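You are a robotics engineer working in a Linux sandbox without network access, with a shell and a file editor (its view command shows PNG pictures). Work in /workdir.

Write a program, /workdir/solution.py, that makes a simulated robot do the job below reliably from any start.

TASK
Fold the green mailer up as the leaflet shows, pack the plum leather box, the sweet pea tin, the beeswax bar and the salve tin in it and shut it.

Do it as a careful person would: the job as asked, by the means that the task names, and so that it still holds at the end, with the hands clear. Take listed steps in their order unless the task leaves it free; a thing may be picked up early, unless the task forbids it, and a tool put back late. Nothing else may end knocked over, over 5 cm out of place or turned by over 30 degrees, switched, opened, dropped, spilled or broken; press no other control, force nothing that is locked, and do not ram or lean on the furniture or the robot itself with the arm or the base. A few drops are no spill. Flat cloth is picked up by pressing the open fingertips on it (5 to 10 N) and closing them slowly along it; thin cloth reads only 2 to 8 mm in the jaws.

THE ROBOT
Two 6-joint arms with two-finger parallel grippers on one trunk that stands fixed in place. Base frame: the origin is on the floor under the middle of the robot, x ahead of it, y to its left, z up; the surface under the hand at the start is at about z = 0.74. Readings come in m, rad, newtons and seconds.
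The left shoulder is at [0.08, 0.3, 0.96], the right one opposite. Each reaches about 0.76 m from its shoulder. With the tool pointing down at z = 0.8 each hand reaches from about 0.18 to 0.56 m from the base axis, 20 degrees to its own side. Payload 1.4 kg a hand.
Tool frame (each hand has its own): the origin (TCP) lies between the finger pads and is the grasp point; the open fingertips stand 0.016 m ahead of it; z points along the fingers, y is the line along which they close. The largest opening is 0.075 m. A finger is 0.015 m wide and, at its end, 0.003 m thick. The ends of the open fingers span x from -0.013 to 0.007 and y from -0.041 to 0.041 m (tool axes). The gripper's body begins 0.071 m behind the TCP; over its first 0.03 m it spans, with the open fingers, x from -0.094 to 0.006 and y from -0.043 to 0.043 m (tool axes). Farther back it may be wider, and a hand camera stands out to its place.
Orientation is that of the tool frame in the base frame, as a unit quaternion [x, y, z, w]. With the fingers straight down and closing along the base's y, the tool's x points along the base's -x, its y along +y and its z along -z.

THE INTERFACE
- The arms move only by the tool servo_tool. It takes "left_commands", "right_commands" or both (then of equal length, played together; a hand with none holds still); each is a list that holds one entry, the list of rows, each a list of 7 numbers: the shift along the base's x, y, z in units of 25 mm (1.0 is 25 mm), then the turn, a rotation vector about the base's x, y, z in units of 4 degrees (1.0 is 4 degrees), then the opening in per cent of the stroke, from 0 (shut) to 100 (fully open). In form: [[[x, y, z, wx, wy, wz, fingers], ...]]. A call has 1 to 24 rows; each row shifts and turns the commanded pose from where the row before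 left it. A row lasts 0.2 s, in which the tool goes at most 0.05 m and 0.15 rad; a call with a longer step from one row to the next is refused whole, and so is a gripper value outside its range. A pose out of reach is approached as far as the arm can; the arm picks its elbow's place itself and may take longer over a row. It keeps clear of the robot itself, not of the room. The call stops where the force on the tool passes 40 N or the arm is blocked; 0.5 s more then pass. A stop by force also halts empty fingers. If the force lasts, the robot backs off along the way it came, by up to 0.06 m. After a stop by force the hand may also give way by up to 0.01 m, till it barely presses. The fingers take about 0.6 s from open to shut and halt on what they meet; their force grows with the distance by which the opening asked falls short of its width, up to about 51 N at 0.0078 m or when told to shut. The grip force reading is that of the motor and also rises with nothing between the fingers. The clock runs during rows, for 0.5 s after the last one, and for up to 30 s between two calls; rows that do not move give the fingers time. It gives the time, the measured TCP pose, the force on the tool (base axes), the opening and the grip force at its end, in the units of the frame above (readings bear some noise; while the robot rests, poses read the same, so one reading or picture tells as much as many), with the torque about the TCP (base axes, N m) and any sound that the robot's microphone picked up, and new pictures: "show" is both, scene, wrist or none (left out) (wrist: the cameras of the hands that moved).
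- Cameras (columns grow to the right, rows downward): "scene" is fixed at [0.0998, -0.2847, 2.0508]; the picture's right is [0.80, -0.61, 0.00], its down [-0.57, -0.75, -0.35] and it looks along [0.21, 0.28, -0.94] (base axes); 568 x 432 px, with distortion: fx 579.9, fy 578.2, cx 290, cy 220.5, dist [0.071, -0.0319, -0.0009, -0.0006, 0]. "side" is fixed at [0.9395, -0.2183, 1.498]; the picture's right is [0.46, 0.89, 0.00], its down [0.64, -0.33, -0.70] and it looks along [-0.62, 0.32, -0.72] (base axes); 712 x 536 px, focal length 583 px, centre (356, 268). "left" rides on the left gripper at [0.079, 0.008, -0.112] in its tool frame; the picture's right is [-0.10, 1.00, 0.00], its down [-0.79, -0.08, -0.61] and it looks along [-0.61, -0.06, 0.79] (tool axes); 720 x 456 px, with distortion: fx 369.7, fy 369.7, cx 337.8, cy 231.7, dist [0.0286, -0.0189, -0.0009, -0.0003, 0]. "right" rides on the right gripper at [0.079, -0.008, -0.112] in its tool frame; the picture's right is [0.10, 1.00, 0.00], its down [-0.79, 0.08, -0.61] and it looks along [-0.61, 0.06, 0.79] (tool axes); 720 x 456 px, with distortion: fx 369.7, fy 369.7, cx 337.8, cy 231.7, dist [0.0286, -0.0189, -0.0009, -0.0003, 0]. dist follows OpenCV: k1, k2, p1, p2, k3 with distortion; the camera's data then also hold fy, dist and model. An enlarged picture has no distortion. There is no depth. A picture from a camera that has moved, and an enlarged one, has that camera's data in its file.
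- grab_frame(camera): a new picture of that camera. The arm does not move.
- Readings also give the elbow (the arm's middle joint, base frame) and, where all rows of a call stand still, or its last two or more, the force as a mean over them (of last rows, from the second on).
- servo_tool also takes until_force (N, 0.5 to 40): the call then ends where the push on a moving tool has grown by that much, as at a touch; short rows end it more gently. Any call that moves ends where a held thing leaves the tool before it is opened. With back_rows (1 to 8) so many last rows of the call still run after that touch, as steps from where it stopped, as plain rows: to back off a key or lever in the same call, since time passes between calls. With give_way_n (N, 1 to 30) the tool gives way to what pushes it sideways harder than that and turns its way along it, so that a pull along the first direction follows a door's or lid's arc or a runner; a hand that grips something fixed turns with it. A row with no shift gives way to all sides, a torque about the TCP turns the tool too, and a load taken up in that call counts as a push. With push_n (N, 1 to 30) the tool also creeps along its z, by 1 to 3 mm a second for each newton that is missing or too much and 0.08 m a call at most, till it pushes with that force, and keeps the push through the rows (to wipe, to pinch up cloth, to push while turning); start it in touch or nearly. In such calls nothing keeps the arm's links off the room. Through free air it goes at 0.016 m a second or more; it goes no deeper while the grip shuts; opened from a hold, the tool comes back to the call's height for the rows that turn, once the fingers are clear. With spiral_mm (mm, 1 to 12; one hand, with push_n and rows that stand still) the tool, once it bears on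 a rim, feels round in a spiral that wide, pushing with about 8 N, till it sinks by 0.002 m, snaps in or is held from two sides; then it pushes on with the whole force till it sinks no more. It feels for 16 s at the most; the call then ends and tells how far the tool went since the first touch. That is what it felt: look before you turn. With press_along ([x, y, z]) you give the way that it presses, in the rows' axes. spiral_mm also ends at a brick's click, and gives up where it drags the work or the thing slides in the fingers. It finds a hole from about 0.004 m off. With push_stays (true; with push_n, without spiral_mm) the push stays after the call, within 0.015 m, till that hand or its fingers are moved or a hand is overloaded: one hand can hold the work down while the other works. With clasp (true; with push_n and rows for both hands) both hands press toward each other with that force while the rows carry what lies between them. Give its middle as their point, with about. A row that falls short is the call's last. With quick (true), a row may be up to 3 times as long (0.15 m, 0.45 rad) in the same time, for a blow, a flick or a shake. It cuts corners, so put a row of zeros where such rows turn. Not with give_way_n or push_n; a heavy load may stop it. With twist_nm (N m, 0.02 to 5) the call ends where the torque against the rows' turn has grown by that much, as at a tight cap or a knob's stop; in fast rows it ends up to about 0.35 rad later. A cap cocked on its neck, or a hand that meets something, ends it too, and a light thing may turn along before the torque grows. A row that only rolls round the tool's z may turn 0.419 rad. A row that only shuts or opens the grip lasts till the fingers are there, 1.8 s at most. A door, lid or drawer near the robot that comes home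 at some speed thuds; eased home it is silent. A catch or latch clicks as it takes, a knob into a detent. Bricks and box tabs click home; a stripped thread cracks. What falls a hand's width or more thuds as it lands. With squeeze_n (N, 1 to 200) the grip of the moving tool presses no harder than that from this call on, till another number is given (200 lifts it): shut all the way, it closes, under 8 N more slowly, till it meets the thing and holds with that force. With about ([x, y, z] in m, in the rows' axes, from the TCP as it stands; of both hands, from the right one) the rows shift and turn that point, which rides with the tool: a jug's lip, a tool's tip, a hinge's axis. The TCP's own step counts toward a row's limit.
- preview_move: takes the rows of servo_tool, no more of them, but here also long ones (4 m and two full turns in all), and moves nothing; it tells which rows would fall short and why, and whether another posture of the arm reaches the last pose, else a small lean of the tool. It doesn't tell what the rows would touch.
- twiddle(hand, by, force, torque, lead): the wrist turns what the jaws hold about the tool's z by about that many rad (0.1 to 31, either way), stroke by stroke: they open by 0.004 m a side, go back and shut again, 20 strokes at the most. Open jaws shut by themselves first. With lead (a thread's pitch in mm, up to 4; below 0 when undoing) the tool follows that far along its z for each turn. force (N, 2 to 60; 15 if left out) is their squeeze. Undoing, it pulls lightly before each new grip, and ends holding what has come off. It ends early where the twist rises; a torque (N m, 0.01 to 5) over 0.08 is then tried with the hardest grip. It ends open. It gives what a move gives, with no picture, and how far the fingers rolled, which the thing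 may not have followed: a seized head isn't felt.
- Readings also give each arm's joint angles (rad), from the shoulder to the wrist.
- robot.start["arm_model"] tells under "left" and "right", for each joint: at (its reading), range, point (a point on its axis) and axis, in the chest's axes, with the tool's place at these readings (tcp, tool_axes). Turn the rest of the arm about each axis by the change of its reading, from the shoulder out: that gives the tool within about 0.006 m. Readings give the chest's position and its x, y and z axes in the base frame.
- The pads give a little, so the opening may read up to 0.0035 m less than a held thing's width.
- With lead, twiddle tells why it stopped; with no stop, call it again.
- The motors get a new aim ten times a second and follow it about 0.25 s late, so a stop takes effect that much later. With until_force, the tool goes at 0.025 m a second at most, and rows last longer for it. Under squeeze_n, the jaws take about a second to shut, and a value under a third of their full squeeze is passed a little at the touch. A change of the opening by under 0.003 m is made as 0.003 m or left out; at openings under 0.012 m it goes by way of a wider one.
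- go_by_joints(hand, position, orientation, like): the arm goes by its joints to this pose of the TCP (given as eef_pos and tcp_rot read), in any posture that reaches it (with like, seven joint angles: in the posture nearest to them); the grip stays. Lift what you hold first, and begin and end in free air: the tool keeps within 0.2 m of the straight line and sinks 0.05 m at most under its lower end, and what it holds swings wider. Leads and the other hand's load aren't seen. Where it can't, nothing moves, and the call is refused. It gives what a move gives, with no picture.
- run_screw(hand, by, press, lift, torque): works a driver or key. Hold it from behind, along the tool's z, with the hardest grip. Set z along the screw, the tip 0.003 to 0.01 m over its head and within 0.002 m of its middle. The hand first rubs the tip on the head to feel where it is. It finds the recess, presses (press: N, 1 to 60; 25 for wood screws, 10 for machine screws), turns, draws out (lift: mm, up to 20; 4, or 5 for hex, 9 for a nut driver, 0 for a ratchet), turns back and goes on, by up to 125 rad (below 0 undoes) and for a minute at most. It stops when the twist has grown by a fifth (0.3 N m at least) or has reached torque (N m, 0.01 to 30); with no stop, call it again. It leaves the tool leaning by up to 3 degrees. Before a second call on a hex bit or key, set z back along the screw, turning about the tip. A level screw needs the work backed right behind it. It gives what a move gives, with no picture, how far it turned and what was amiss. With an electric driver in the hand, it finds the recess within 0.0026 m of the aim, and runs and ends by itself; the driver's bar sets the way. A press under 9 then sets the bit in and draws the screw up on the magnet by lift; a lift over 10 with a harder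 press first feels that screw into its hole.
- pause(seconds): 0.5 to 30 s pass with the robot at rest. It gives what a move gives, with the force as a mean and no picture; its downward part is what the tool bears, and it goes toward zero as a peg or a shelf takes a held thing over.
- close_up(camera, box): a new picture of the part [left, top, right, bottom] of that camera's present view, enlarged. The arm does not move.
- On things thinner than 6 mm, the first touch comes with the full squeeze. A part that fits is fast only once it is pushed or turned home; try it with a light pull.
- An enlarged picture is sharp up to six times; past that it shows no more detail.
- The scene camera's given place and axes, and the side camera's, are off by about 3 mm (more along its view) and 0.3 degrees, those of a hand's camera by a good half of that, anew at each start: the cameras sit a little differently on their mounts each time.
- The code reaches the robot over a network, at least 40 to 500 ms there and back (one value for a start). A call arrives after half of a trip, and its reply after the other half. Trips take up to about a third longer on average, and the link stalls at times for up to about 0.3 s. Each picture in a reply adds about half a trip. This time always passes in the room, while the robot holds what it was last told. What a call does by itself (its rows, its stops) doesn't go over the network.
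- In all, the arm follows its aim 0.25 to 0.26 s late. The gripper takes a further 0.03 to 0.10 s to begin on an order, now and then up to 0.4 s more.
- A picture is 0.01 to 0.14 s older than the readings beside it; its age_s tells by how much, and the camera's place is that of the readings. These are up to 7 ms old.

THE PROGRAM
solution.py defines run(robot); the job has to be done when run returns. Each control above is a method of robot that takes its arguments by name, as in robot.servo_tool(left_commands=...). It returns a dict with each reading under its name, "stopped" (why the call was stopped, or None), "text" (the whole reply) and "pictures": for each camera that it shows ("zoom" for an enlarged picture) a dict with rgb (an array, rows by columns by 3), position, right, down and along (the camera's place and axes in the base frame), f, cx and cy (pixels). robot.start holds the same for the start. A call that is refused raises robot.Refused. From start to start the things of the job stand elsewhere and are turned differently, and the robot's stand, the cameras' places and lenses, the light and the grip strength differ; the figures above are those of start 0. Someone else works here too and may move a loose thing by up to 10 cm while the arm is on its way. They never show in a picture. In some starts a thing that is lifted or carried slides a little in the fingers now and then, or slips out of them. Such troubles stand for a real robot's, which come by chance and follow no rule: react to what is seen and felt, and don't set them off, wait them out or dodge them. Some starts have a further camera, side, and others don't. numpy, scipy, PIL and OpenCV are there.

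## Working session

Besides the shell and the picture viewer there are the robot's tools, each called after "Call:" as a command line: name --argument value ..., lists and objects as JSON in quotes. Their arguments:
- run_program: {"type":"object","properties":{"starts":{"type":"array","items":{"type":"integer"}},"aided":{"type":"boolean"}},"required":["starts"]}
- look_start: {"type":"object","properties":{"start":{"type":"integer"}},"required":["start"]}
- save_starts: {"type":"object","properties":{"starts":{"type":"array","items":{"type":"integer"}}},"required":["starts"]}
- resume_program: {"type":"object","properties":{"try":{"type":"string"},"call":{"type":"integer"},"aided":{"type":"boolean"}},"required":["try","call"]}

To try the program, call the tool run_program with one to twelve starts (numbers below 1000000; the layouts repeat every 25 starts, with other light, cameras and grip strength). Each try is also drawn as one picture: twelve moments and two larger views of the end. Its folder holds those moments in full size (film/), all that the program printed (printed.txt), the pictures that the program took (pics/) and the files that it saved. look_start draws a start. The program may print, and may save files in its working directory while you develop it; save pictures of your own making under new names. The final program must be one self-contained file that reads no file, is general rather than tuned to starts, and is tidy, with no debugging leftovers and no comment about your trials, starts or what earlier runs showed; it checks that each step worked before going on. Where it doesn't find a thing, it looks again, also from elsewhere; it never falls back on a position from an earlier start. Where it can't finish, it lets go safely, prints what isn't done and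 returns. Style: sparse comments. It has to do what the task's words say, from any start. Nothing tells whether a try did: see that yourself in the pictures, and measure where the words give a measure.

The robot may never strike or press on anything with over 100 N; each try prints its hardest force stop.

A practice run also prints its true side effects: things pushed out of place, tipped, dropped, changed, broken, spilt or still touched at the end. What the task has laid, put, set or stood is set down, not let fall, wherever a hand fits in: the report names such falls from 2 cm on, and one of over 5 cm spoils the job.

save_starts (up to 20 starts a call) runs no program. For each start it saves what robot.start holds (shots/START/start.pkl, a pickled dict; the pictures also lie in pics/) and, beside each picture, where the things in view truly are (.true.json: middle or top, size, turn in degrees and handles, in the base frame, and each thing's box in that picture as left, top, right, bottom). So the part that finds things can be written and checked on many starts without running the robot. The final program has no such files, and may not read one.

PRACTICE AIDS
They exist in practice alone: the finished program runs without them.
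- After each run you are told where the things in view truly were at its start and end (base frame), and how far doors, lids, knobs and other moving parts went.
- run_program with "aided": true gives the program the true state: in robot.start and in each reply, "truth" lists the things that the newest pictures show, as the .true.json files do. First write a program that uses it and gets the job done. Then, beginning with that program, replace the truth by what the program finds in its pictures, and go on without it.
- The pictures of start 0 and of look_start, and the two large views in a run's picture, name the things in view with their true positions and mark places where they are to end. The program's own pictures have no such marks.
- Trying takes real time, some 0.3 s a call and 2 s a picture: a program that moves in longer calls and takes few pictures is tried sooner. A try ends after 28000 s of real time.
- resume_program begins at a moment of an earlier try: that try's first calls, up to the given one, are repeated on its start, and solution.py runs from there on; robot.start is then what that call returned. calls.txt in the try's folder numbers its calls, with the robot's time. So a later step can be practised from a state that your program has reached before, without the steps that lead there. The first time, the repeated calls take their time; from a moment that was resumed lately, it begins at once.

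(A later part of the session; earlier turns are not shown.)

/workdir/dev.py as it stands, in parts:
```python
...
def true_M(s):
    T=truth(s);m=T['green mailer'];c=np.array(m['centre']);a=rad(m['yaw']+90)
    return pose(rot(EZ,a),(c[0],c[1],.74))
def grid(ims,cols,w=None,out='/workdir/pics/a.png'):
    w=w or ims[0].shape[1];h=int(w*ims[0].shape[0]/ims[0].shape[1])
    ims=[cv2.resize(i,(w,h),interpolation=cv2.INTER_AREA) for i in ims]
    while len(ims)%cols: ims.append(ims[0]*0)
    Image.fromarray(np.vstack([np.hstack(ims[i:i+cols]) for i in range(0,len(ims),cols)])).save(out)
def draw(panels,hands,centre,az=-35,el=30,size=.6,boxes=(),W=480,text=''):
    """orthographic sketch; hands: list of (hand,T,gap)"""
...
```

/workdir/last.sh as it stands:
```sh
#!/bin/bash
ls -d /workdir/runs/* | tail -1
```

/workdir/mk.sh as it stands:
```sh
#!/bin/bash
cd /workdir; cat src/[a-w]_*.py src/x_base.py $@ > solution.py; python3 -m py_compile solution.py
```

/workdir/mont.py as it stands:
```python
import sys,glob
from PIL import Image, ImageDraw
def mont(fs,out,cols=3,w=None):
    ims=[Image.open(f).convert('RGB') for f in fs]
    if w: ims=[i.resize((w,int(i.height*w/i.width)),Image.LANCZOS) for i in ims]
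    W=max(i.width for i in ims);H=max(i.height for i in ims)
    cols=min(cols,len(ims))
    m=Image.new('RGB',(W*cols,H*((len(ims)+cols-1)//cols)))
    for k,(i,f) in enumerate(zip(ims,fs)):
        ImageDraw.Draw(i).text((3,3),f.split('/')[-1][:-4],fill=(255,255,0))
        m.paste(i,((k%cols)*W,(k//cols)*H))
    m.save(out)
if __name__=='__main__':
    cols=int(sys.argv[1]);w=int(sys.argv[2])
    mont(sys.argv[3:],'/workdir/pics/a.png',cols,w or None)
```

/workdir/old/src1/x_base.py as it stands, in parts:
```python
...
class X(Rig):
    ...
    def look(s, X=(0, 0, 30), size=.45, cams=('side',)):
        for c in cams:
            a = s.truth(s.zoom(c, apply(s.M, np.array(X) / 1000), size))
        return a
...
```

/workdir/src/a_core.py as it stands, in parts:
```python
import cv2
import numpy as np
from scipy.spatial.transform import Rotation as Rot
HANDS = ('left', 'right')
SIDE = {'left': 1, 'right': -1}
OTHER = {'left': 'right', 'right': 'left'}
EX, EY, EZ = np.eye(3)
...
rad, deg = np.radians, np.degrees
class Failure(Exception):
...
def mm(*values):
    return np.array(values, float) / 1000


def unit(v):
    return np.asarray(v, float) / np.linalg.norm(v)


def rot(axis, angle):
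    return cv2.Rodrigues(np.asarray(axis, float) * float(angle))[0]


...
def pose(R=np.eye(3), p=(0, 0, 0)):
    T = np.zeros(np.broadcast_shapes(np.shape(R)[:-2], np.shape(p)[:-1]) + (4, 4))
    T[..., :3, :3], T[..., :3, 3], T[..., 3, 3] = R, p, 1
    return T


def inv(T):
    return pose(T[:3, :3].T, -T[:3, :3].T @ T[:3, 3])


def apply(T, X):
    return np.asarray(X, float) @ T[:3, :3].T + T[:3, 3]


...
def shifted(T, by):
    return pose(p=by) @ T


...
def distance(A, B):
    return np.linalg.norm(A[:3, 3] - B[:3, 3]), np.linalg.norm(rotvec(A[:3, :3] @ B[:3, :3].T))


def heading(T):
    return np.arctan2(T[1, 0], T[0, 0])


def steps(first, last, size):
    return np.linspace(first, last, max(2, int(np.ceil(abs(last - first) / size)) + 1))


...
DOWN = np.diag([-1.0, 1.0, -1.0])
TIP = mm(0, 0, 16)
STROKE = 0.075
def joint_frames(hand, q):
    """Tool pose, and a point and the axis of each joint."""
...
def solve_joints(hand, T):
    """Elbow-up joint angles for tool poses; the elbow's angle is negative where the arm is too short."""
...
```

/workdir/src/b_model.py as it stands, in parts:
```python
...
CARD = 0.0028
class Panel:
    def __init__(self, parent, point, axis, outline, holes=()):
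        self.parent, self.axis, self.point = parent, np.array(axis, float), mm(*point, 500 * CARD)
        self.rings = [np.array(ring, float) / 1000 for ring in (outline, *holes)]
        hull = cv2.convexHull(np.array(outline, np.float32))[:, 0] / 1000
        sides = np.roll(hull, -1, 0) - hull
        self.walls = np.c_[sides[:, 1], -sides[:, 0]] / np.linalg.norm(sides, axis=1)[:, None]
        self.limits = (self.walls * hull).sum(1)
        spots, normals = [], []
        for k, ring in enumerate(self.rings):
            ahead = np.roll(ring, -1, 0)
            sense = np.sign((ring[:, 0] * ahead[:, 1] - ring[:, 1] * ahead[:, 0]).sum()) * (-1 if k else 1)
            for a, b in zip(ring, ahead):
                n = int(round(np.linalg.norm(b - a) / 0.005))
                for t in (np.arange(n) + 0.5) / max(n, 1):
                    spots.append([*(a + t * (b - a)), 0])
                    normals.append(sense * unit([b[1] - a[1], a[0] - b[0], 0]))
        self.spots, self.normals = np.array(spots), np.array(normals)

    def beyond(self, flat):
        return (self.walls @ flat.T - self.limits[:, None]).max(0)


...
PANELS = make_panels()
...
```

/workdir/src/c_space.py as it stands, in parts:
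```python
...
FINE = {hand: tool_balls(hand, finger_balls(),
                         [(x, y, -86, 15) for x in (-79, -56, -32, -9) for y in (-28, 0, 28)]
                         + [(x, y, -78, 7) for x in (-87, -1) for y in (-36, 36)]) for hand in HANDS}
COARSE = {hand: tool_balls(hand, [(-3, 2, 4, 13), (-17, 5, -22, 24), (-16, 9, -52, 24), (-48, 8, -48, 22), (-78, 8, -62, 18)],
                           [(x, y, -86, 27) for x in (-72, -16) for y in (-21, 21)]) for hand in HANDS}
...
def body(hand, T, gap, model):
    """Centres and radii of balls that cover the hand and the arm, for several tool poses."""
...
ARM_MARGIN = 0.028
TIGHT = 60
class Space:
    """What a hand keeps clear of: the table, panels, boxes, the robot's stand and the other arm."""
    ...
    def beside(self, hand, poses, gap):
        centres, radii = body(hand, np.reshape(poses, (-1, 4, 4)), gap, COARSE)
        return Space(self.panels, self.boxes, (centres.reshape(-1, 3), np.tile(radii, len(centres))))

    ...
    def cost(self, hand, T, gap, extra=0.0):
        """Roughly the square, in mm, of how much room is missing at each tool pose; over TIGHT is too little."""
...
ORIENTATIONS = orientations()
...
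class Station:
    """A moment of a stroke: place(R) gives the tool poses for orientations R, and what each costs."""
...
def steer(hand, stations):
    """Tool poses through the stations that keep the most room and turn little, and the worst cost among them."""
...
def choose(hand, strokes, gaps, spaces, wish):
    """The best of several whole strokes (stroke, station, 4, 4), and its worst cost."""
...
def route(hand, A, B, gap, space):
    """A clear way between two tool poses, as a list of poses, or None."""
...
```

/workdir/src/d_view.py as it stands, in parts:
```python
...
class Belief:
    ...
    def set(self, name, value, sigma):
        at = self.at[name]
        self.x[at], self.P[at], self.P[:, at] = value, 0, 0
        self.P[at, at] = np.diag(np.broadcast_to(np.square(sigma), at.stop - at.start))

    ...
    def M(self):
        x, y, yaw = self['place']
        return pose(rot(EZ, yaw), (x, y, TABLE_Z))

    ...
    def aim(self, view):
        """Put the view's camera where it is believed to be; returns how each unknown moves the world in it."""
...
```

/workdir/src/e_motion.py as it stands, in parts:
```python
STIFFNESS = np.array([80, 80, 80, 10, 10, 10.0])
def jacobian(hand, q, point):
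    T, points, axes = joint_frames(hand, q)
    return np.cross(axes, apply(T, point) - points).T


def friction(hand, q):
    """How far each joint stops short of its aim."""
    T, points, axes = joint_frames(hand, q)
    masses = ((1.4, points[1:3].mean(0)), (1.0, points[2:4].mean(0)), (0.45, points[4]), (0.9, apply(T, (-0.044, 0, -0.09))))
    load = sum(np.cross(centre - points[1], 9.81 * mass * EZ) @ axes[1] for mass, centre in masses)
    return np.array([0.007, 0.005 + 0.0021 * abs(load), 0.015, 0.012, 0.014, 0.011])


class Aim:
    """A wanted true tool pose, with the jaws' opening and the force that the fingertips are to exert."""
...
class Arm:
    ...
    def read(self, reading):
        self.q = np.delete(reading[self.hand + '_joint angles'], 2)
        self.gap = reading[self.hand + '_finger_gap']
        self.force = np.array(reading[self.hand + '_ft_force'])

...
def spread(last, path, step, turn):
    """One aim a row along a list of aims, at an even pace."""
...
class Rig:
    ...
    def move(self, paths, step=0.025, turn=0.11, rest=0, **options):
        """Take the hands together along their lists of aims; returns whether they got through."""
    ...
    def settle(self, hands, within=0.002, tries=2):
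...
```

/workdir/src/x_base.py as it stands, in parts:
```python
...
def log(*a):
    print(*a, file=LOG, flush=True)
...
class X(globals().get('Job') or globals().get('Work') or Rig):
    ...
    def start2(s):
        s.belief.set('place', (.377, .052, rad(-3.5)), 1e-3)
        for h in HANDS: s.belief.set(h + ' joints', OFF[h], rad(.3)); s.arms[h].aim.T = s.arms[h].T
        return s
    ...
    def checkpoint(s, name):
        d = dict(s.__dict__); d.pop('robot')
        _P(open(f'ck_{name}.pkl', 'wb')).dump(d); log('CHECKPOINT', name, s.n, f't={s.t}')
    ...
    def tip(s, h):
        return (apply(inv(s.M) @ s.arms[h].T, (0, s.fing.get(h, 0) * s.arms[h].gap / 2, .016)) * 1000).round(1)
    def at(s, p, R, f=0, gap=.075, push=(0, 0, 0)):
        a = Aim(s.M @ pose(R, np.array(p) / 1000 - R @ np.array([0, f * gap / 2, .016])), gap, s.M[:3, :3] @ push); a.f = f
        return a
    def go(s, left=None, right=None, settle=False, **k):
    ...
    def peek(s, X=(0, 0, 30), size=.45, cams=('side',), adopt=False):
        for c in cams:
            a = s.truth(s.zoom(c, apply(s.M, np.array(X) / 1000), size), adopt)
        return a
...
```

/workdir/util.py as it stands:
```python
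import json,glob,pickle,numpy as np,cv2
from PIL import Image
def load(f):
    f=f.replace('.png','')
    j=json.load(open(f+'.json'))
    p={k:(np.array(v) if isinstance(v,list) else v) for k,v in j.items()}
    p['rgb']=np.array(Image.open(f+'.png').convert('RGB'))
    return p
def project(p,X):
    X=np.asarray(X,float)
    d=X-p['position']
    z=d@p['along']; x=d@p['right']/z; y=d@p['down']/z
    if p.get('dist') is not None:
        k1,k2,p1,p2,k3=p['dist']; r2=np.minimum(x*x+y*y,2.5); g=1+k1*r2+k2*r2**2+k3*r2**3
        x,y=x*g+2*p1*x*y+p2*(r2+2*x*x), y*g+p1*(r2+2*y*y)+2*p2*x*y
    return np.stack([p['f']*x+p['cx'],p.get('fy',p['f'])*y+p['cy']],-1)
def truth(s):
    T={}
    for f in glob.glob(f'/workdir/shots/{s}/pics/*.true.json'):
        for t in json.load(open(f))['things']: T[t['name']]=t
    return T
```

```bash
cd /workdir
cat > src/g_work.py <<'E'


def facing(z, x):
    z = unit(z)
    x = unit(x - z * (z @ x))
    return np.c_[x, np.cross(z, x), z]


def by_tip(R, point, tip=TIP):
    return pose(R, point - R @ tip)


def upright(most):
    return ORIENTATIONS[-ORIENTATIONS[:, 2, 2] > np.cos(rad(most))]


PARKED = {hand: Aim(pose(facing(-EZ, np.array([-0.5, s, 0])), (0.31, 0.3 * s, 0.93)), 0.04) for hand, s in SIDE.items()}


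class Work(Rig):
    def __init__(self, robot):
        super().__init__(robot)
        self.things, self.fixtures = {}, []

    def space(self, changes=None):
        return Space(self.belief.poses(changes), self.fixtures + list(self.things.values()))

    def ways(self, goals):
        """Clear ways for the hands, taken in the order given, or None."""
        now, ways = {hand: arm.aim for hand, arm in self.arms.items()}, {}
        for hand, goal in goals.items():
            other, gap = now[OTHER[hand]], max(now[hand].gap, goal.gap)
            alone = self.space()
            space = alone.beside(OTHER[hand], other.T, other.gap)
            if space.cost(hand, goal.T[None], gap)[0] > alone.cost(hand, goal.T[None], gap)[0] + TIGHT:
                return None
            way = route(hand, now[hand].T, goal.T, gap, space)
            if not way:
                return None
            ways[hand] = [Aim(T, goal.gap if k > len(way) // 3 else now[hand].gap) for k, T in enumerate(way)] + [goal]
            now[hand] = goal
        return ways

    def together(self, ways):
        paths = {hand: spread(self.arms[hand].aim, way, 0.045, 0.135)[1] for hand, way in ways.items()}
        (left, a), (right, b) = (body(hand, np.array([paths[hand](t).T for t in np.linspace(0, 1, 16)[1:-1]]), STROKE, COARSE)
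                                 for hand in HANDS)
        return (np.linalg.norm(left[:, :, None] - right[:, None], axis=-1) - a[:, None] - b).min() > ARM_MARGIN

    def arrange(self, goals, parking=False):
        """Bring the hands to these aims through free space."""
        goals = {hand: goal for hand, goal in goals.items() if max(distance(self.arms[hand].aim.T, goal.T)) > 1e-4}
        if not goals:
            return
        ways = self.ways(goals) or len(goals) > 1 and self.ways(dict(reversed(goals.items())))
        if not ways:
            if parking:
                raise Failure('there is no clear way for the hands')
            self.arrange(PARKED, True)
            return self.arrange(goals, True)
        for batch in [ways] if len(ways) > 1 and self.together(ways) else [dict([way]) for way in ways.items()]:
            if not self.move(batch, 0.045, 0.135):
                raise Failure('a hand was stopped on its way')

    def holds(self, hand, names, spaces, line):
        """The best pose in which a shut hand holds the mailer down, near the line (point, direction) of a push."""
        poses, points = self.belief.poses(), []
        for name in names:
            ring = PANELS[name].rings[0]
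            low, high = ring.min(0) + 0.02, ring.max(0) - 0.02
            points += [apply(poses[name], (x, y, CARD)) for x in steps(low[0], high[0], 0.035) for y in steps(low[1], high[1], 0.035)]
        R, points = upright(16), np.array(points)
        T = by_tip(R[None], points[:, None]).reshape(-1, 4, 4)
        aside = np.cross(T[:, :3, 3] - line[0], line[1])[:, 2]
        wish = (aside / 0.03) ** 2 + (deg(np.arccos(-T[:, 2, 2])) / 6) ** 2
        hover = T - pose(0 * np.eye(3), 0.04 * T[:, :3, 2]) + np.diag([0, 0, 0, 1.0])
        best, worst = choose(hand, np.stack([hover] + [T] * len(spaces), 1), [0] * (len(spaces) + 1), spaces[:1] + spaces, wish)
        return T[best], worst, wish[best]
E
cat > t2.py <<'E'
from dev import *
class Fake:
    def __init__(s,st): s.start=pickle.load(open(f'shots/{st}/start.pkl','rb'))
w=Work(Fake(2));M=true_M(2);w.belief.set('place',(*M[:2,3],heading(M)),.001)
for h in HANDS: print(solve_joints(h,PARKED[h].T))
t=time.time();print(w.holds('right',['floor'],[w.space()],(apply(M,(-.1,0,0)),M[:3,1])),time.time()-t)
# pinch-swing options on an ear
for wall,ear,hand in (('front','left front ear','left'),('back','left back ear','left')):
  sx=-1 if wall=='front' else 1
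  for end,e1 in ((60,30),(100,10),(135,0),(150,0),(150,-15),(170,-30)):
    opts=[(psi,flip,x) for psi in range(-20,61,10) for flip in (1,-1) for x in (90,105)]
    angles=[{wall:a,ear:35+(e1-35)*a/end} for a in steps(0,end,20)]
    S=[]
    for psi,flip,x in opts:
        z=np.array([-sx*np.sin(rad(psi)),-np.cos(rad(psi)),0]);G=pose(facing(z,flip*EX),mm(sx*x,150,1.4))
        S.append([w.belief.poses(a)[ear]@G for a in angles])
    b,c=choose(hand,np.array(S),[CARD]*len(angles),[w.space(a) for a in angles],np.zeros(len(S)))
    print(wall,end,e1,opts[b],round(c),[round(w.space(a).cost(hand,T[None],CARD)[0]) for a,T in zip(angles,S[b])])
E
python3 t2.py
```

```text
[ 0.145  0.023  2.002  1.116  1.571 -0.962]
[ 0.145  0.023  2.002  1.116  1.571 -0.962]
(array([[-0.997,  0.001, -0.071,  0.326],
       [-0.001,  1.   ,  0.028, -0.033],
       [ 0.071,  0.028, -0.997,  0.759],
       [ 0.   ,  0.   ,  0.   ,  1.   ]]), np.float64(0.0), np.float64(3.8473131197012633)) 0.08793091773986816
front 60 30 (40, -1, 90) 328 [328, 225, 7, 7]
front 100 10 (-10, -1, 105) 440 [16, 440, 3342, 10000, 10000, 10000]
front 135 0 (-10, -1, 105) 433 [16, 433, 3067, 10000, 10000, 10000, 10000, 10000]
front 150 0 (40, -1, 105) 476 [476, 630, 3, 3, 3, 121, 643, 1449, 2175]
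front 150 -15 (20, -1, 90) 406 [223, 3, 406, 2479, 5591, 7369, 6972, 3864, 1125]
front 170 -30 (40, -1, 105) 476 [476, 657, 5, 3, 36, 62, 17, 3, 25, 10000]
back 60 30 (-10, -1, 105) 586 [2, 2, 586, 3213]
back 100 10 (0, -1, 90) 612 [6, 6, 612, 3762, 7854, 10000]
back 135 0 (0, -1, 90) 513 [6, 6, 513, 3425, 7411, 10000, 10000, 10000]
back 150 0 (-10, -1, 105) 870 [2, 2, 870, 3728, 10000, 10000, 10000, 10000, 10000]
back 150 -15 (0, -1, 90) 678 [6, 6, 678, 3881, 7962, 10000, 10000, 10000, 10000]
back 170 -30 (0, -1, 105) 477 [2, 2, 477, 3030, 10000, 10000, 10000, 10000, 10000, 10000]
```

```bash
cd /workdir && cat > exp.py <<'E'
def ext(x,h):
    a=x.arms[h];d=solve_joints(h,a.sent)-a.q
    tau=STIFFNESS*(d-a.way*friction(h,a.q));J=jacobian(h,a.q,TIP);w=1/(STIFFNESS*friction(h,a.q))
    F=np.linalg.lstsq(J.T*w[:,None],tau*w,rcond=None)[0]
    log('      ext',h,(F@x.M[:3,:3]).round(1),'tau',tau.round(2),'lag',np.round(distance(a.sent,joint_frames(h,a.q)[0]),3))
@guard
def run(robot):
    x=X(robot).start2()
    H=lambda z,F=(0,0,0):x.at((25,10,z),rot(EZ,rad(-60))@DOWN,gap=0,push=F)
    R=rot(EX,rad(-5))@DOWN
    B=lambda y,z,F=(0,0,0),g=.06:x.at((-105,y,z),R,1,gap=g,push=F)
    x.go(left=B(182,70),right=H(70),step=.04)
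    x.go(left=B(182,12),right=H(14),step=.02)
    x.go(left=B(180,0,(0,0,-3)),right=H(3,(0,0,-25)),step=.004)
    z0=x.tip('left')[2]; ext(x,'right')
    N=6
    x.go(left=[B(166,z0,(0,0,-2)),B(166,z0,(0,-N,-1))],step=.005,rest=1)
    y0=x.tip('left')[1]; ext(x,'left')
    r=61.8
    def arc(t,dz=0):
        c,s=np.cos(rad(t)),np.sin(rad(t));Ft=min(1.5,t/6);n=N*np.clip((75-t)/30,0,1)
        return B(y0-r+r*c,z0+r*s-dz,(0,-n*c-Ft*s,-n*s+Ft*c))
    x.go(left=[arc(t) for t in range(4,41,4)],step=.007); ext(x,'left'); x.peek((-100,130,10),.2)
    x.go(left=[arc(t,max(0,t-50)*.7) for t in range(45,91,5)],step=.01); ext(x,'left'); x.peek((-100,130,10),.3)
    x.checkpoint('ear')
    def P(t,F=0,g=0):
        c,s=np.cos(rad(t)),np.sin(rad(t));u,v=-45,30
        p=np.array([-66.5+u*c+v*s,105,1.4-u*s+v*c]);d=unit([p[2]-1.4,0,-(p[0]+66.5)])
        return x.at(p-[0,0,16],DOWN,gap=g,push=F*d)
    x.go(left=[P(0,0,.04),P(0,0,.01)],step=.01)
    x.go(left=P(0),rest=4,squeeze_n=15); x.peek((-100,100,20),.3)
    for a,b,F in ((0,20,2),(20,40,3),(40,60,3),(60,80,4)):
        x.go(left=[P(t,F) for t in range(a+5,b+1,5)],step=.008,rest=1); ext(x,'left'); x.peek((-70,100,20),.3)
    x.checkpoint('wall')
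    x.go(left=[P(t,2) for t in range(75,34,-10)],step=.012)
    x.go(left=P(35,0,.05),rest=3)
    x.go(left=x.at((-90,105,120),DOWN,gap=.05),step=.03); x.peek((-70,50,20),.4)
    x.checkpoint('free')
    # how far may the command lead?
    for F in (4,6,8,10,12):
        ok=x.go(right=H(3,(F,0,-30)),rest=1); ext(x,'right')
        if not ok: break
E
./mk.sh exp.py
```

```text
(no output)
```

Call:
run_program --starts '[2]' --aided true

```text
start 2: the program ran to its end; ended at 33 s after 24 calls; force stops 0; side effects: none; picture: runs/016_start2/film.png
truly, at the start (base frame, m): green mailer middle [0.376, 0.053, 0.741], turned -93.0 degrees; plum leather box middle [0.579, -0.196, 0.749], turned 85.0 degrees; green mailer inside top [0.38, 0.053, 0.743], turned -93.0 degrees; sweet pea tin middle [0.381, 0.348, 0.748], turned 174.0 degrees; beeswax bar middle [0.437, 0.411, 0.748], turned 12.0 degrees; salve tin middle [0.448, -0.283, 0.749], turned 20.0 degrees; green mailer right outer wall middle [0.369, -0.089, 0.741], turned to 0.0 degrees (shut 90.0, open 0.0); green mailer right front ear middle [0.27, -0.076, 0.741], turned to -0.0 degrees (shut 90.0, open 0.0); green mailer right wall top middle [0.367, -0.126, 0.741], turned to 0.0 degrees (shut 90.0, open 0.0); green mailer right inner wall middle [0.365, -0.163, 0.741], turned to 0.0 degrees (shut 90.0, open 0.0); green mailer right back ear middle [0.468, -0.087, 0.741], turned to 0.0 degrees (shut 90.0, open 0.0); green mailer front wall middle [0.276, 0.058, 0.741], turned to 0.0 degrees (shut 90.0, open 0.0); green mailer left front ear middle [0.284, 0.193, 0.741], turned to -0.0 degrees (shut 90.0, open 0.0); green mailer left outer wall middle [0.384, 0.196, 0.741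], turned to 0.0 degrees (shut 90.0, open 0.0); green mailer left wall top middle [0.386, 0.233, 0.741], turned to 0.0 degrees (shut 90.0, open 0.0); green mailer back wall middle [0.477, 0.048, 0.741], turned to -0.0 degrees (shut 90.0, open 0.0)
truly, at the end (base frame, m): green mailer middle [0.368, 0.061, 0.742], turned -93.0 degrees; plum leather box middle [0.579, -0.196, 0.749], turned 85.0 degrees; green mailer inside top [0.372, 0.061, 0.743], turned -93.0 degrees; sweet pea tin middle [0.381, 0.348, 0.748], turned 174.0 degrees; beeswax bar middle [0.437, 0.411, 0.748], turned 12.0 degrees; salve tin middle [0.448, -0.283, 0.749], turned 20.0 degrees; green mailer left front ear middle [0.276, 0.201, 0.748], turned to 11.6 degrees (shut 90.0, open 0.0); green mailer back wall middle [0.468, 0.056, 0.742], turned to 0.0 degrees (shut 90.0, open 0.0); green mailer front wall middle [0.268, 0.067, 0.742], turned to 0.0 degrees (shut 90.0, open 0.0); green mailer left outer wall middle [0.376, 0.204, 0.742], turned to -0.0 degrees (shut 90.0, open 0.0); green mailer left back ear middle [0.474, 0.191, 0.742], turned to 0.0 degrees (shut 90.0, open 0.0); green mailer left wall top middle [0.378, 0.241, 0.741], turned to 0.0 degrees (shut 90.0, open 0.0); green mailer left inner wall middle [0.38, 0.278, 0.742], turned to 0.0 degrees (shut 90.0, open 0.0); green mailer right outer wall middle [0.36, -0.081, 0.742], turned to -0.0 degrees (shut 90.0, open 0.0); green mailer right back ear middle [0.459, -0.079, 0.742], turned to 0.0 degrees (shut 90.0, open 0.0); green mailer right front ear middle [0.261, -0.068, 0.742], turned to 0.0 degrees (shut 90.0, open 0.0)
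truly, parts that move: green mailer right outer wall turns from 90 (shut) to 0 (open) degrees: 0 at the start, 0 to 0 on the way, -0 at the end; green mailer right front ear turns from 90 (shut) to 0 (open) degrees: -0 at the start, -0 to -0 on the way, 0 at the end; green mailer right wall top turns from 90 (shut) to 0 (open) degrees: 0 at the start, 0 to 0 on the way, 0 at the end; green mailer right inner wall turns from 90 (shut) to 0 (open) degrees: 0 at the start, 0 to 0 on the way, 0 at the end; green mailer right back ear turns from 90 (shut) to 0 (open) degrees: 0 at the start, 0 to 0 on the way, 0 at the end; green mailer front wall turns from 90 (shut) to 0 (open) degrees: 0 at the start, 0 to 0 on the way, 0 at the end; green mailer left front ear turns from 90 (shut) to 0 (open) degrees: -0 at the start, -0 to 32.1 on the way, 11.6 at the end; green mailer left outer wall turns from 90 (shut) to 0 (open) degrees: 0 at the start, 0 to 0 on the way, -0 at the end
```

```bash
cd /workdir; cat $(./last.sh)/log.txt; python3 mont.py 3 480 $(./last.sh)/pics/*zoom.png
```

```text
1 3s l [-113, 184, 71] e[-7, 2, 1] F[0, -1, 3] g59.9 r [21, 7, 65] e[-4, -3, -5] F[-6, -6, -1] g0.0  
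2 4s l [-114, 184, 12] e[-8, 2, 0] F[0, -1, 2] g59.9 r [20, 6, 9] e[-5, -4, -5] F[1, 1, 2] g0.0  
3 6s l [-109, 181, 0] e[-4, 1, -1] F[0, 1, 7] g59.9 r [17, 1, -6] e[-8, -8, -9] F[1, 0, 27] g0.0  
      ext right [ -0.   -0.6 -21.7] tau [-0.37 11.09  5.1   0.14  0.8  -0.02] lag [0.116 0.264]
4 8s l [-108, 167, 0] e[-3, 0, 0] F[-2, 7, 4] g60.5  
      ext left [ 0.4 -6.  -0.9] tau [ 1.23 -0.21 -0.75 -0.55 -1.02  0.2 ] lag [0.033 0.13 ]
5 10s l [-108, 157, 34] e[-2, 4, -6] F[2, 9, -3] g60.5  
      ext left [-0.1 -5.5  1.6] tau [ 1.91 -0.84 -1.38 -0.37 -0.96  0.2 ] lag [0.036 0.125]
   TRUTH 6 ([-1, 1, 1], 0, 0) Lfe:32
7 12s l [-129, 127, 33] e[-21, 21, -3] F[-7, 12, 2] g59.9  
      ext left [ 1.6 -4.2 -0.1] tau [ 1.83 -0.17 -2.79 -0.86 -0.57 -0.11] lag [0.043 0.142]
   TRUTH 8 ([-1, 1, 1], 0, 0) Lfe:12
CHECKPOINT ear 8 t=12.5
9 15s l [-114, 106, 14] e[-3, 1, -1] F[0, 0, 2] g10.1  
10 17s l [-113, 107, 13] e[-1, 2, -2] F[0, -1, 2] g0.0  
   TRUTH 11 ([-1, 1, 1], 0, 0) Lfe:12
12 19s l [-100, 110, 24] e[-1, 5, -5] F[-2, 0, -10] g0.0  
      ext left [ 1.3 -0.5  6.3] tau [-0.03 -1.09 -2.12 -0.13 -0.1  -0.04] lag [0.025 0.067]
   TRUTH 13 ([-1, 1, 1], 0, 0) Lfe:12
14 21s l [-99, 116, 30] e[-16, 10, -8] F[-10, 3, -4] g0.0  
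      ext left [ 4.7 -1.4  7.8] tau [-0.63 -2.03 -3.59 -0.82 -0.02  0.11] lag [0.044 0.138]
   TRUTH 15 ([-1, 1, 1], 0, 0) Lfe:12
16 23s l [-92, 120, 35] e[-28, 15, -5] F[-15, 3, -1] g0.0  
      ext left [ 6.2 -2.1  4.9] tau [-0.68 -1.24 -4.09 -1.32 -0.    0.22] lag [0.056 0.185]
   TRUTH 17 ([-1, 1, 1], 0, 0) Lfe:12
18 25s l [-76, 128, 36] e[-30, 21, 1] F[-17, 9, 4] g0.0  
      ext left [ 6.5 -3.2  0.5] tau [ 0.2   0.65 -4.62 -1.76 -0.12  0.2 ] lag [0.064 0.209]
   TRUTH 19 ([-1, 1, 1], 0, 0) Lfe:12
CHECKPOINT wall 19 t=25.3
20 28s l [-80, 117, 27] e[6, 11, -9] F[7, 0, -9] g0.0  
21 29s l [-85, 117, 26] e[1, 12, -9] F[7, 2, -8] g49.9  
22 30s l [-122, 137, 74] e[-29, 30, -46] F[4, 4, -31] g49.9  
   TRUTH 23 ([-10, 8, 2], 0, 0) Lfe:12
CHECKPOINT free 23 t=30.5
24 32s r [-7, 45, 18] e[-30, 32, 14] F[0, 0, 3] g0.0 stopped in row 2 (right hand): the arm was blocked (hand on the other arm); the commanded pose is now the measured one ['stops so far: 1', 'stopped in row 2 (right hand): the arm was blocked (hand on the other arm); the commanded pose is now the measured one']
      ext right [ 0. -0.  0.] tau [-0. -0.  0. -0.  0. -0.] lag [0. 0.]
```

View /workdir/pics/a.png

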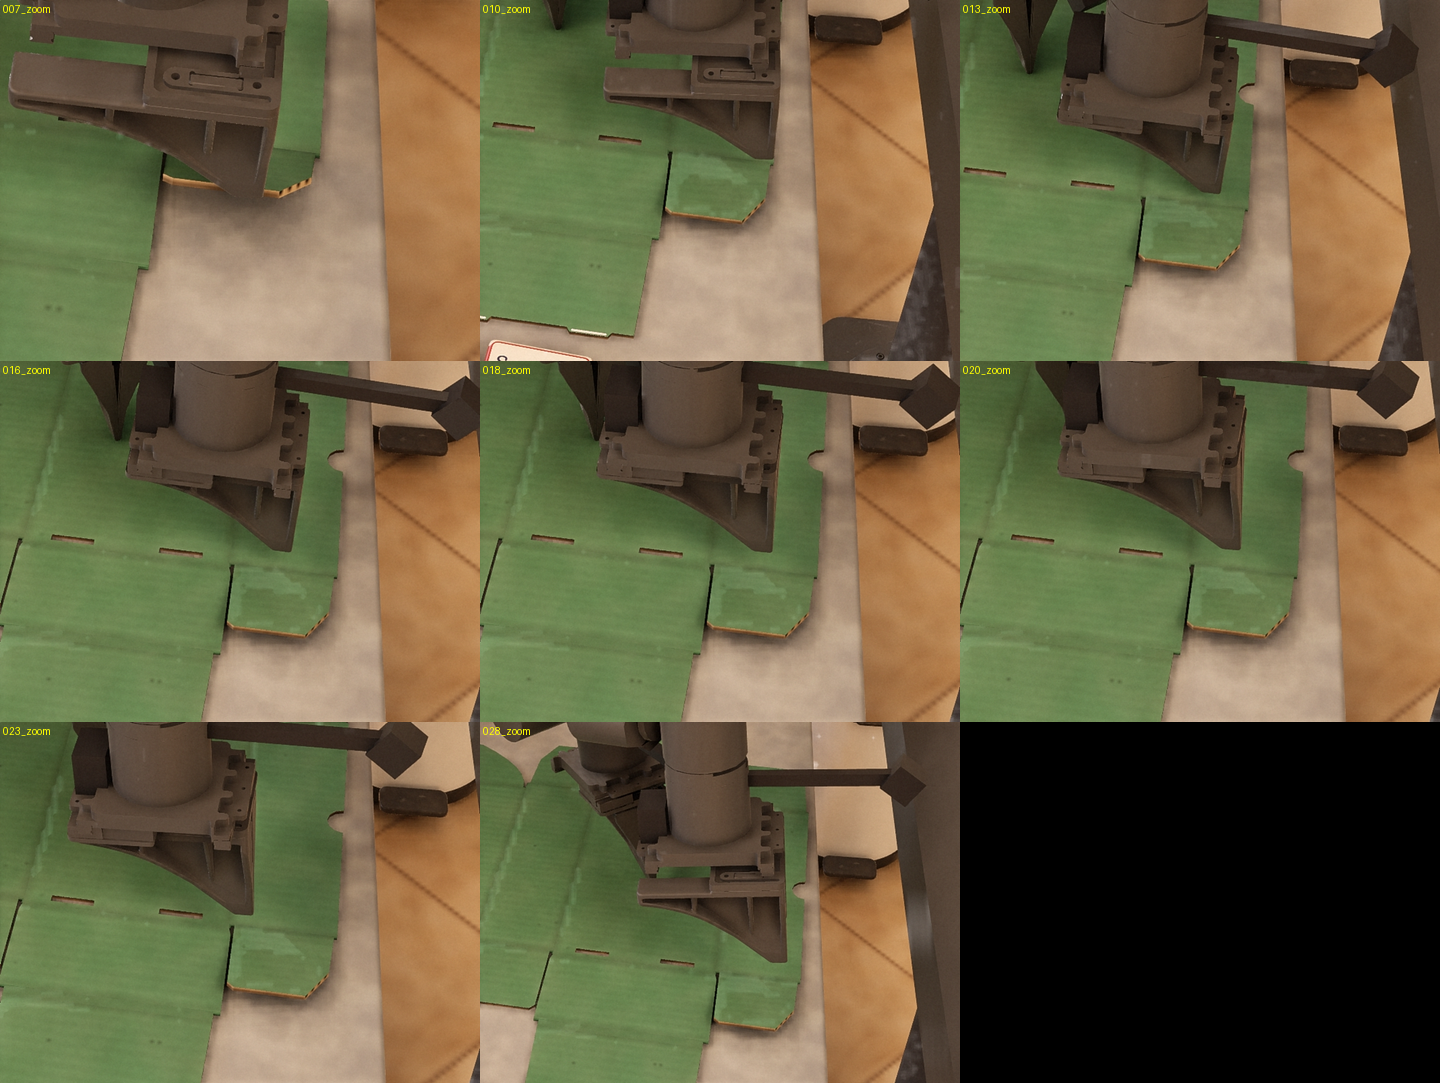

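```bash
cd /workdir
python3 - <<'E'
s=open('src/b_model.py').read()
s=s.replace("""        hull = cv2.convexHull""","""        self.length = np.ptp(self.rings[0] @ self.axis[:2])
        hull = cv2.convexHull""")
open('src/b_model.py','w').write(s)
s=open('src/g_work.py').read()
i=s.index("    def holds(")
s=s[:i]+'''    def holder(self, hand, names, spaces, line):
        """The best pose in which a shut hand holds the mailer down, near the line (point, direction) of a push."""
        poses, points = self.belief.poses(), []
        for name in names:
            ring = PANELS[name].rings[0]
            low, high = ring.min(0) + 0.018, ring.max(0) - 0.018
            points += [apply(poses[name], (x, y, CARD)) for x in steps(low[0], high[0], 0.035) for y in steps(low[1], high[1], 0.032)]
        T = by_tip(upright(16)[None], np.array(points)[:, None]).reshape(-1, 4, 4)
        aside = np.cross(T[:, :3, 3] - line[0], line[1])[:, 2]
        wish = (aside / 0.025) ** 2 + (deg(np.arccos(-T[:, 2, 2])) / 6) ** 2
        strokes = np.stack([pose(p=0.035 * EZ) @ T] + [T] * len(spaces), 1)
        best, worst = choose(hand, strokes, [0] * (len(spaces) + 1), spaces[:1] + spaces, wish)
        return T[best], worst, wish[best]

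    def way_off(self, hand, T, gap, space, length=0.03):
        """The shift that takes a hand most freely away from where it touches."""
        lengths = np.array([0.25, 0.5, 1]) * length
        poses = pose(p=DIRECTIONS[:, None] * lengths[:, None]) @ T
        cost = space.cost(hand, poses.reshape(-1, 4, 4), gap, 0.009).reshape(poses.shape[:2])
        return length * DIRECTIONS[(cost.sum(1) + 3 * DIRECTIONS @ T[:3, 2]).argmin()]

    def plan_pry(self, hand, fold, name, spots, out, angle, clear):
        M, gap = self.belief.M, 0.05
        out, along = M[:3, :3] @ out, M[:3, :3] @ np.cross(EZ, out)
        states = [{fold: a} for a in steps(0, angle, 10)]
        frames, strokes, wish = [self.belief.poses(state)[name] for state in states], [], []
        for spot, jaw, lean in product(spots, (1, -1), range(-36, 37, 6)):
            R = rot(along, rad(5)) @ facing(-EZ, jaw * along) @ rot(EY, rad(lean))
            tip = TIP + (0.006 * np.sign(lean), jaw * gap / 2, 0)
            edge = [apply(T, spot) for T in frames]
            points = [edge[0] + clear * out + 0.035 * EZ, edge[0] + clear * out] + edge
            strokes.append(by_tip(R, np.array(points), tip))
            wish.append((lean / 10) ** 2)
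        spaces = [self.space(state) for state in states[:1] * 2 + states]
        best, worst = choose(hand, np.array(strokes), [gap] * len(spaces), spaces, wish)
        if worst > TIGHT:
            return None
        path = strokes[best]
        spaces = [space.beside(hand, T, gap) for space, T in zip(spaces, path)]
        hold, tight, aside = self.holder(OTHER[hand], ['floor'], spaces, (path[2, :3, 3], out))
        if tight > TIGHT:
            return None
        return worst + tight + aside + wish[best], hand, path, gap, hold

    def press_down(self, hand, T, force):
        return [Aim(shifted(T, 0.004 * EZ), 0), Aim(T, 0, -force * EZ)]

    def pry(self, fold, name, spots, out, angle, clear=0.012):
        """Lift a panel that lies flat, by the friction of a finger pad pressed against its edge."""
        plans = [plan for hand in HANDS for plan in [self.plan_pry(hand, fold, name, spots, out, angle, clear)] if plan]
        if not plans:
            raise Failure(f'no hand can get at the edge of the {name}')
        _, hand, path, gap, hold = min(plans, key=lambda plan: plan[0])
        arm, other, before = self.arms[hand], OTHER[hand], self.belief.M
        self.arrange({hand: Aim(path[0], gap), other: Aim(shifted(hold, 0.035 * EZ), 0)})
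        self.look([hand])
        path, hold = (self.belief.M @ inv(before) @ T for T in (path, hold))
        out = self.belief.M[:3, :3] @ out
        self.move({hand: [Aim(shifted(path[1], 0.008 * EZ))], other: [Aim(shifted(hold, 0.012 * EZ))]}, 0.015)
        self.settle([hand])
        self.move({hand: [Aim(path[1], gap, -2 * EZ)], other: self.press_down(other, hold, HOLD)}, 0.006)
        self.move({hand: [Aim(path[2], gap, -1.5 * EZ), Aim(path[2], gap, -EZ - PRY * out)]}, 0.005, rest=1)
        miss = arm.T[:3, 3] - path[2, :3, 3]
        if abs(miss @ out) < 0.011:
            axis = self.belief.M[:3, :3] @ PANELS[fold].axis
            lift = crease(fold, 20) * rad(angle) / np.linalg.norm(np.diff(path[2:, :3, 3], axis=0), axis=1).sum()
            arc = [Aim(shifted(T, miss), gap, rot(axis, rad(a)) @ (min(a / 10, 1) * lift * EZ - PRY * out))
                   for T, a in zip(path[2:], steps(0, angle, 10))]
            self.move({hand: arc[1:]}, 0.008)
            self.report()
            self.creased({fold: angle})
        T = arm.aim.T
        self.move({hand: [Aim(shifted(T, 0.003 * out)), Aim(shifted(T, clear * out + 0.012 * EZ)), Aim(shifted(T, clear * out + 0.035 * EZ))]}, 0.012)
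        self.let_go(other)

    def let_go(self, hand):
        T = self.arms[hand].aim.T
        self.move({hand: [Aim(T), Aim(shifted(T, 0.035 * EZ))]}, 0.02)

    def creased(self, state):
        for fold, angle in state.items():
            self.belief.set(fold, max(self.belief[fold][0], rad(0.58 * (angle - 12))), rad(3 + angle / 25))

    def behind(self, hand, name, spot, frame):
        """Puts the shut fingers, however they are turned, against a panel's outer face with their tips at the spot."""
        centres, radii, jaws = FINE[hand]
        near = (jaws != 0) & (centres[:, 2] > -0.03)
        centres, radii = centres[near] - TIP, radii[near]

        def place(R):
            X = centres @ R.transpose(0, 2, 1) @ frame[:3, :3]
            over = PANELS[name].beyond((X[..., :2] + spot[:2]).reshape(-1, 2)).reshape(X.shape[:2]) < 0.003
            sink = np.where(over, X[..., 2] + radii, 0).max(1)
            points = apply(frame, spot) - sink[:, None] * frame[:3, 2]
            return by_tip(R, points), (sink / 0.005) ** 2 + 8 * (1 + R[:, 2, 2]) ** 2 + 4 * (1 - R[:, :, 2] @ frame[:3, 2])

        return place

    def plan_push(self, hand, name, spot, states, held, supports):
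        frames = [self.belief.poses(state)[name] for state in states]
        points, stations = np.array([apply(T, spot) for T in frames]), []
        for k, (state, frame) in enumerate(zip(states, frames)):
            a, b = max(k - 1, 0), max(k, 1)
            work = sum(crease(fold, state[fold]) * rad(states[b][fold] - states[a][fold]) for fold in state)
            push = min(k, 1) * work / np.linalg.norm(points[b] - points[a]) * frame[:3, 2]
            stations.append(Station(self.behind(hand, name, spot, frame), self.space(state), 0, push))
        line = points[0], unit((points[-1] - points[0]) * (1, 1, 0))
        other = OTHER[hand]
        guess = [s.space.beside(hand, by_tip(facing(f[:3, 2] * 0.3 - EZ - 0.6 * SIDE[hand] * EY, -EX), p), 0)
                 for s, f, p in zip(stations[:held], frames, points)]
        hold, tight, aside = self.holder(other, supports, guess, line)
        for k, station in enumerate(stations):
            station.space = station.space.beside(other, hold if k < held else PARKED[other].T, 0)
        path, worst = steer(hand, stations)
        if path is None:
            return None
        spaces = [s.space.beside(hand, T, 0) for s, T in zip(stations[:held], path)]
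        hold, tight, aside = self.holder(other, supports, spaces, line)
        if max(worst, tight) > TIGHT:
            return None
        return worst + tight + aside, hand, [Aim(T, 0, s.push) for T, s in zip(path, stations)], hold
'''
s=s.replace("PARKED =","DIRECTIONS = np.array([unit(d) for d in product((-1, -0.4, 0, 0.4, 1), repeat=3) if max(map(abs, d)) == 1])\nHOLD, PRY = 24, 6\n\n\ndef crease(fold, angle):\n    \"\"\"About the torque that bends a crease on.\"\"\"\n    return PANELS[fold].length * (0.75 + angle / 400)\n\n\nPARKED =")
open('src/g_work.py','w').write(s)
s=open('src/a_core.py').read()
s=s.replace("import cv2\n","from itertools import product\n\nimport cv2\n")
open('src/a_core.py','w').write(s)
E
cat > t2.py <<'E'
from dev import *
class Fake:
    def __init__(s,st): s.start=pickle.load(open(f'shots/{st}/start.pkl','rb'))
ims=[]
for st in range(25):
  w=Work(Fake(st));M=true_M(st);w.belief.set('place',(*M[:2,3],heading(M)),.001)
  row=[]
  for h,s in SIDE.items():
    t=time.time()
    a=w.plan_pry(h,'front','front',[mm(-134,y,0) for y in (-70,-30,30,70)],-EX,40,.012)
    b=w.plan_pry(h,'back',h+' back ear',[mm(131,s*115,0)],EX,40,.005)
    row+=[a and round(a[0]),b and round(b[0])]
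    if st==2:
      for p,f in ((a,'front'),(b,'back')):
        if p: ims.append(draw(w.belief.poses({f:40}),[(h,p[2][-1],p[3]),(OTHER[h],p[4],0)],M[:3,3]+(0,0,.1),az=200))
  print(st,M[:2,3],round(deg(heading(M))),row,round(time.time()-t,1))
grid(ims,2)
E
python3 t2.py
```

```text
0 [0.307 0.091] 25 [None, 3, 7, 4] 0.6
1 [0.306 0.019] -25 [1, 15, None, 5] 0.4
2 [0.376 0.053] -3 [1, 8, 1, 4] 0.5
3 [0.345 0.069] -11 [6, 15, 3, 3] 0.4
4 [ 0.302 -0.008] -4 [None, 4, None, 3] 0.2
5 [ 0.435 -0.029] 3 [4, 4, 5, 5] 0.3
6 [0.415 0.062] 9 [7, 5, 1, None] 0.2
7 [ 0.341 -0.006] -11 [13, 10, 5, 3] 0.4
8 [ 0.434 -0.129] -11 [2, None, 36, 13] 0.1
9 [ 0.378 -0.022] 15 [9, 2, 1, 3] 0.4
10 [ 0.371 -0.09 ] -14 [1, 28, 4, 3] 0.3
11 [0.319 0.061] 21 [12, 2, 7, 3] 0.6
12 [ 0.347 -0.072] 16 [11, 2, 4, 3] 0.4
13 [ 0.386 -0.133] 19 [11, 3, 16, 14] 0.2
14 [0.333 0.052] 2 [None, 4, None, 3] 0.2
15 [0.312 0.016] 24 [None, 2, 1, 3] 0.5
16 [0.422 0.034] -5 [1, 5, 2, 6] 0.4
17 [0.42 0.08] 26 [None, 2, 1, None] 0.2
18 [0.419 0.033] -12 [1, None, 4, 3] 0.4
19 [ 0.34 -0.02] 5 [54, 4, 54, 1] 0.6
20 [0.453 0.027] 27 [None, 2, 2, None] 0.2
21 [ 0.363 -0.022] -2 [1, 8, 1, 1] 0.4
22 [ 0.38  -0.007] 1 [1, 4, 1, 1] 0.4
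23 [0.35  0.087] -23 [3, 25, 20, 2] 0.4
24 [0.36  0.037] -22 [2, 15, 10, 2] 0.4
```

View /workdir/pics/a.png

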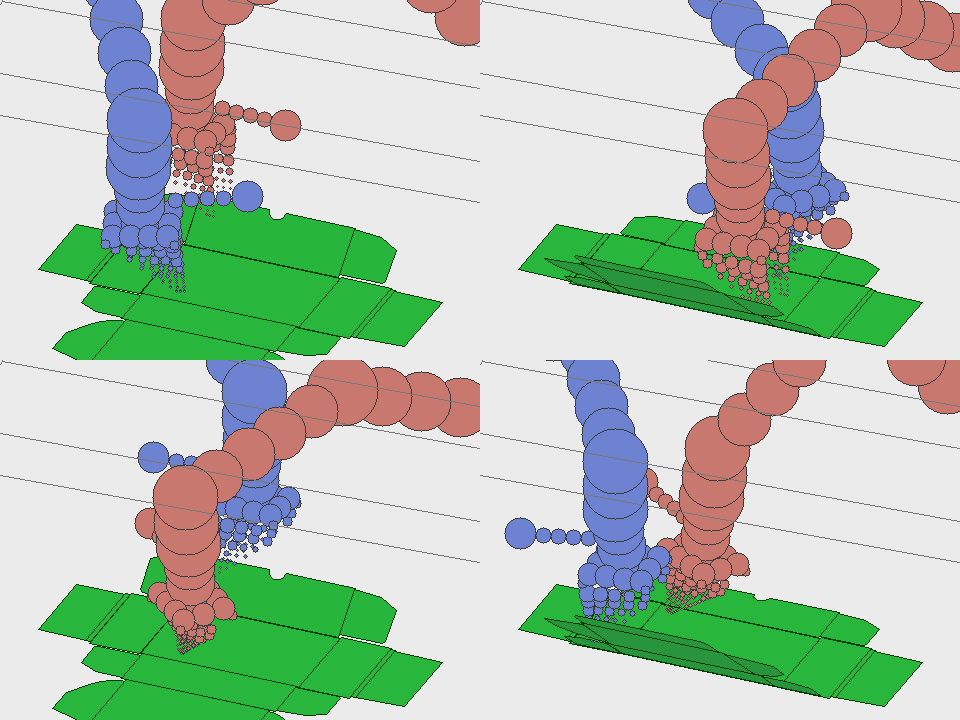

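```bash
cd /workdir && cat >> src/g_work.py <<'E'

    def push(self, spots, states, held=None, supports=('floor',), press=0.0):
        """Fold through the states with shut fingertips at one of the spots (hand, panel, point).

        The other hand holds the mailer down for the first held states."""
        held, plans = held or len(states), []
        for hand, name, spot in spots:
            plan = self.plan_push(hand, name, spot, states, held, supports)
            plans += [plan] if plan else []
            if plan and plan[0] < 20:
                break
        if not plans:
            raise Failure(f'no hand can get behind the {spots[0][1]}')
        _, hand, path, hold = min(plans, key=lambda plan: plan[0])
        other, before = OTHER[hand], self.belief.M
        off = self.way_off(hand, path[0].T, 0, self.space().beside(other, hold, 0))
        self.arrange({hand: Aim(shifted(path[0].T, off), 0), other: Aim(shifted(hold, 0.035 * EZ), 0)})
        self.look([hand])
        change = self.belief.M @ inv(before)
        path, hold = [Aim(change @ aim.T, 0, aim.push) for aim in path], change @ hold
        self.move({hand: path[:1], other: self.press_down(other, hold, HOLD)}, 0.008)
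        self.move({hand: path[1:held]}, 0.014)
        if held < len(path):
            self.report()
            self.let_go(other)
            self.arrange({other: PARKED[other]}, states[held - 1], True)
            self.move({hand: path[held:]}, 0.014)
        last = path[-1]
        if press:
            self.move({hand: [Aim(last.T, 0, last.push + press * unit(last.push))]}, rest=1)
        self.report()
        self.creased(states[-1])
        rests = self.belief.angles
        back = [aim for aim, state in zip(path, states) if any(state[fold] > rests[fold] - 25 for fold in state)]
        end = back[0].T
        off = self.way_off(hand, end, 0, self.space().beside(other, self.arms[other].aim.T, 0))
        self.move({hand: [Aim(aim.T) for aim in back[::-1]] + [Aim(shifted(end, off))]}, 0.025)
        if held == len(path):
            self.let_go(other)
E
python3 - <<'E'
s=open('/workdir/src/g_work.py').read()
s=s.replace('''    def ways(self, goals):''','''    def ways(self, goals, state):''').replace("alone = self.space()","alone = self.space(state)")
s=s.replace("def arrange(self, goals, parking=False):","def arrange(self, goals, state=None, last=False):")
s=s.replace("ways = self.ways(goals) or len(goals) > 1 and self.ways(dict(reversed(goals.items())))","ways = self.ways(goals, state) or len(goals) > 1 and self.ways(dict(reversed(goals.items())), state)")
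s=s.replace("""            if parking:
                raise Failure('there is no clear way for the hands')
            self.arrange(PARKED, True)
            return self.arrange(goals, True)""","""            if last:
                raise Failure('there is no clear way for the hands')
            self.arrange(PARKED, state, True)
            return self.arrange(goals, state, True)""")
open('/workdir/src/g_work.py','w').write(s)
E
cat > t2.py <<'E'
from dev import *
class Fake:
    def __init__(s,st): s.start=pickle.load(open(f'shots/{st}/start.pkl','rb'))
ims=[]
for st in (2,22,5,20):
  w=Work(Fake(st));M=true_M(st);w.belief.set('place',(*M[:2,3],heading(M)),.001)
  row=[]
  for h,s in SIDE.items():
    t=time.time()
    w.belief.set('back',rad(17),.01);w.belief.set('front',0,.01)
    S=[{'back':a} for a in steps(15,172,13)]
    a=w.plan_push(h,h+' wing',mm(208,s*132,0),S,9,['floor'])
    if a and st==2 and h=='left': ims+=[draw(w.belief.poses(S[k]),[(h,a[2][k].T,0)]+[(OTHER[h],a[3],0)]*(k<9),M[:3,3]+(0,0,.1),az=-60,size=.8) for k in (0,4,8,13)]
    w.belief.set('back',rad(92),.01);w.belief.set('front',rad(16),.01)
    S=[{'front':a} for a in steps(14,172,15)]
    b=w.plan_push(h,'front',mm(-124,s*50,0),S,len(S),['floor',OTHER[h]+' outer'])
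    if b and st==2 and h=='left': ims+=[draw(w.belief.poses(S[k]),[(h,b[2][k].T,0),(OTHER[h],b[3],0)],M[:3,3]+(0,0,.1),az=-40,size=.8) for k in (0,3,6,11)]
    row+=[a and round(a[0]),b and round(b[0])]
  print(st,M[:2,3],round(deg(heading(M))),row,round(time.time()-t,1))
if ims: grid(ims,4)
E
python3 t2.py
```

```text
2 [0.376 0.053] -3 [13, None, 8, None] 2.3
22 [ 0.38  -0.007] 1 [8, 83, 8, 72] 2.1
5 [ 0.435 -0.029] 3 [8, 37, 14, 37] 1.8
20 [0.453 0.027] 27 [6, 24, None, 25] 1.8
```

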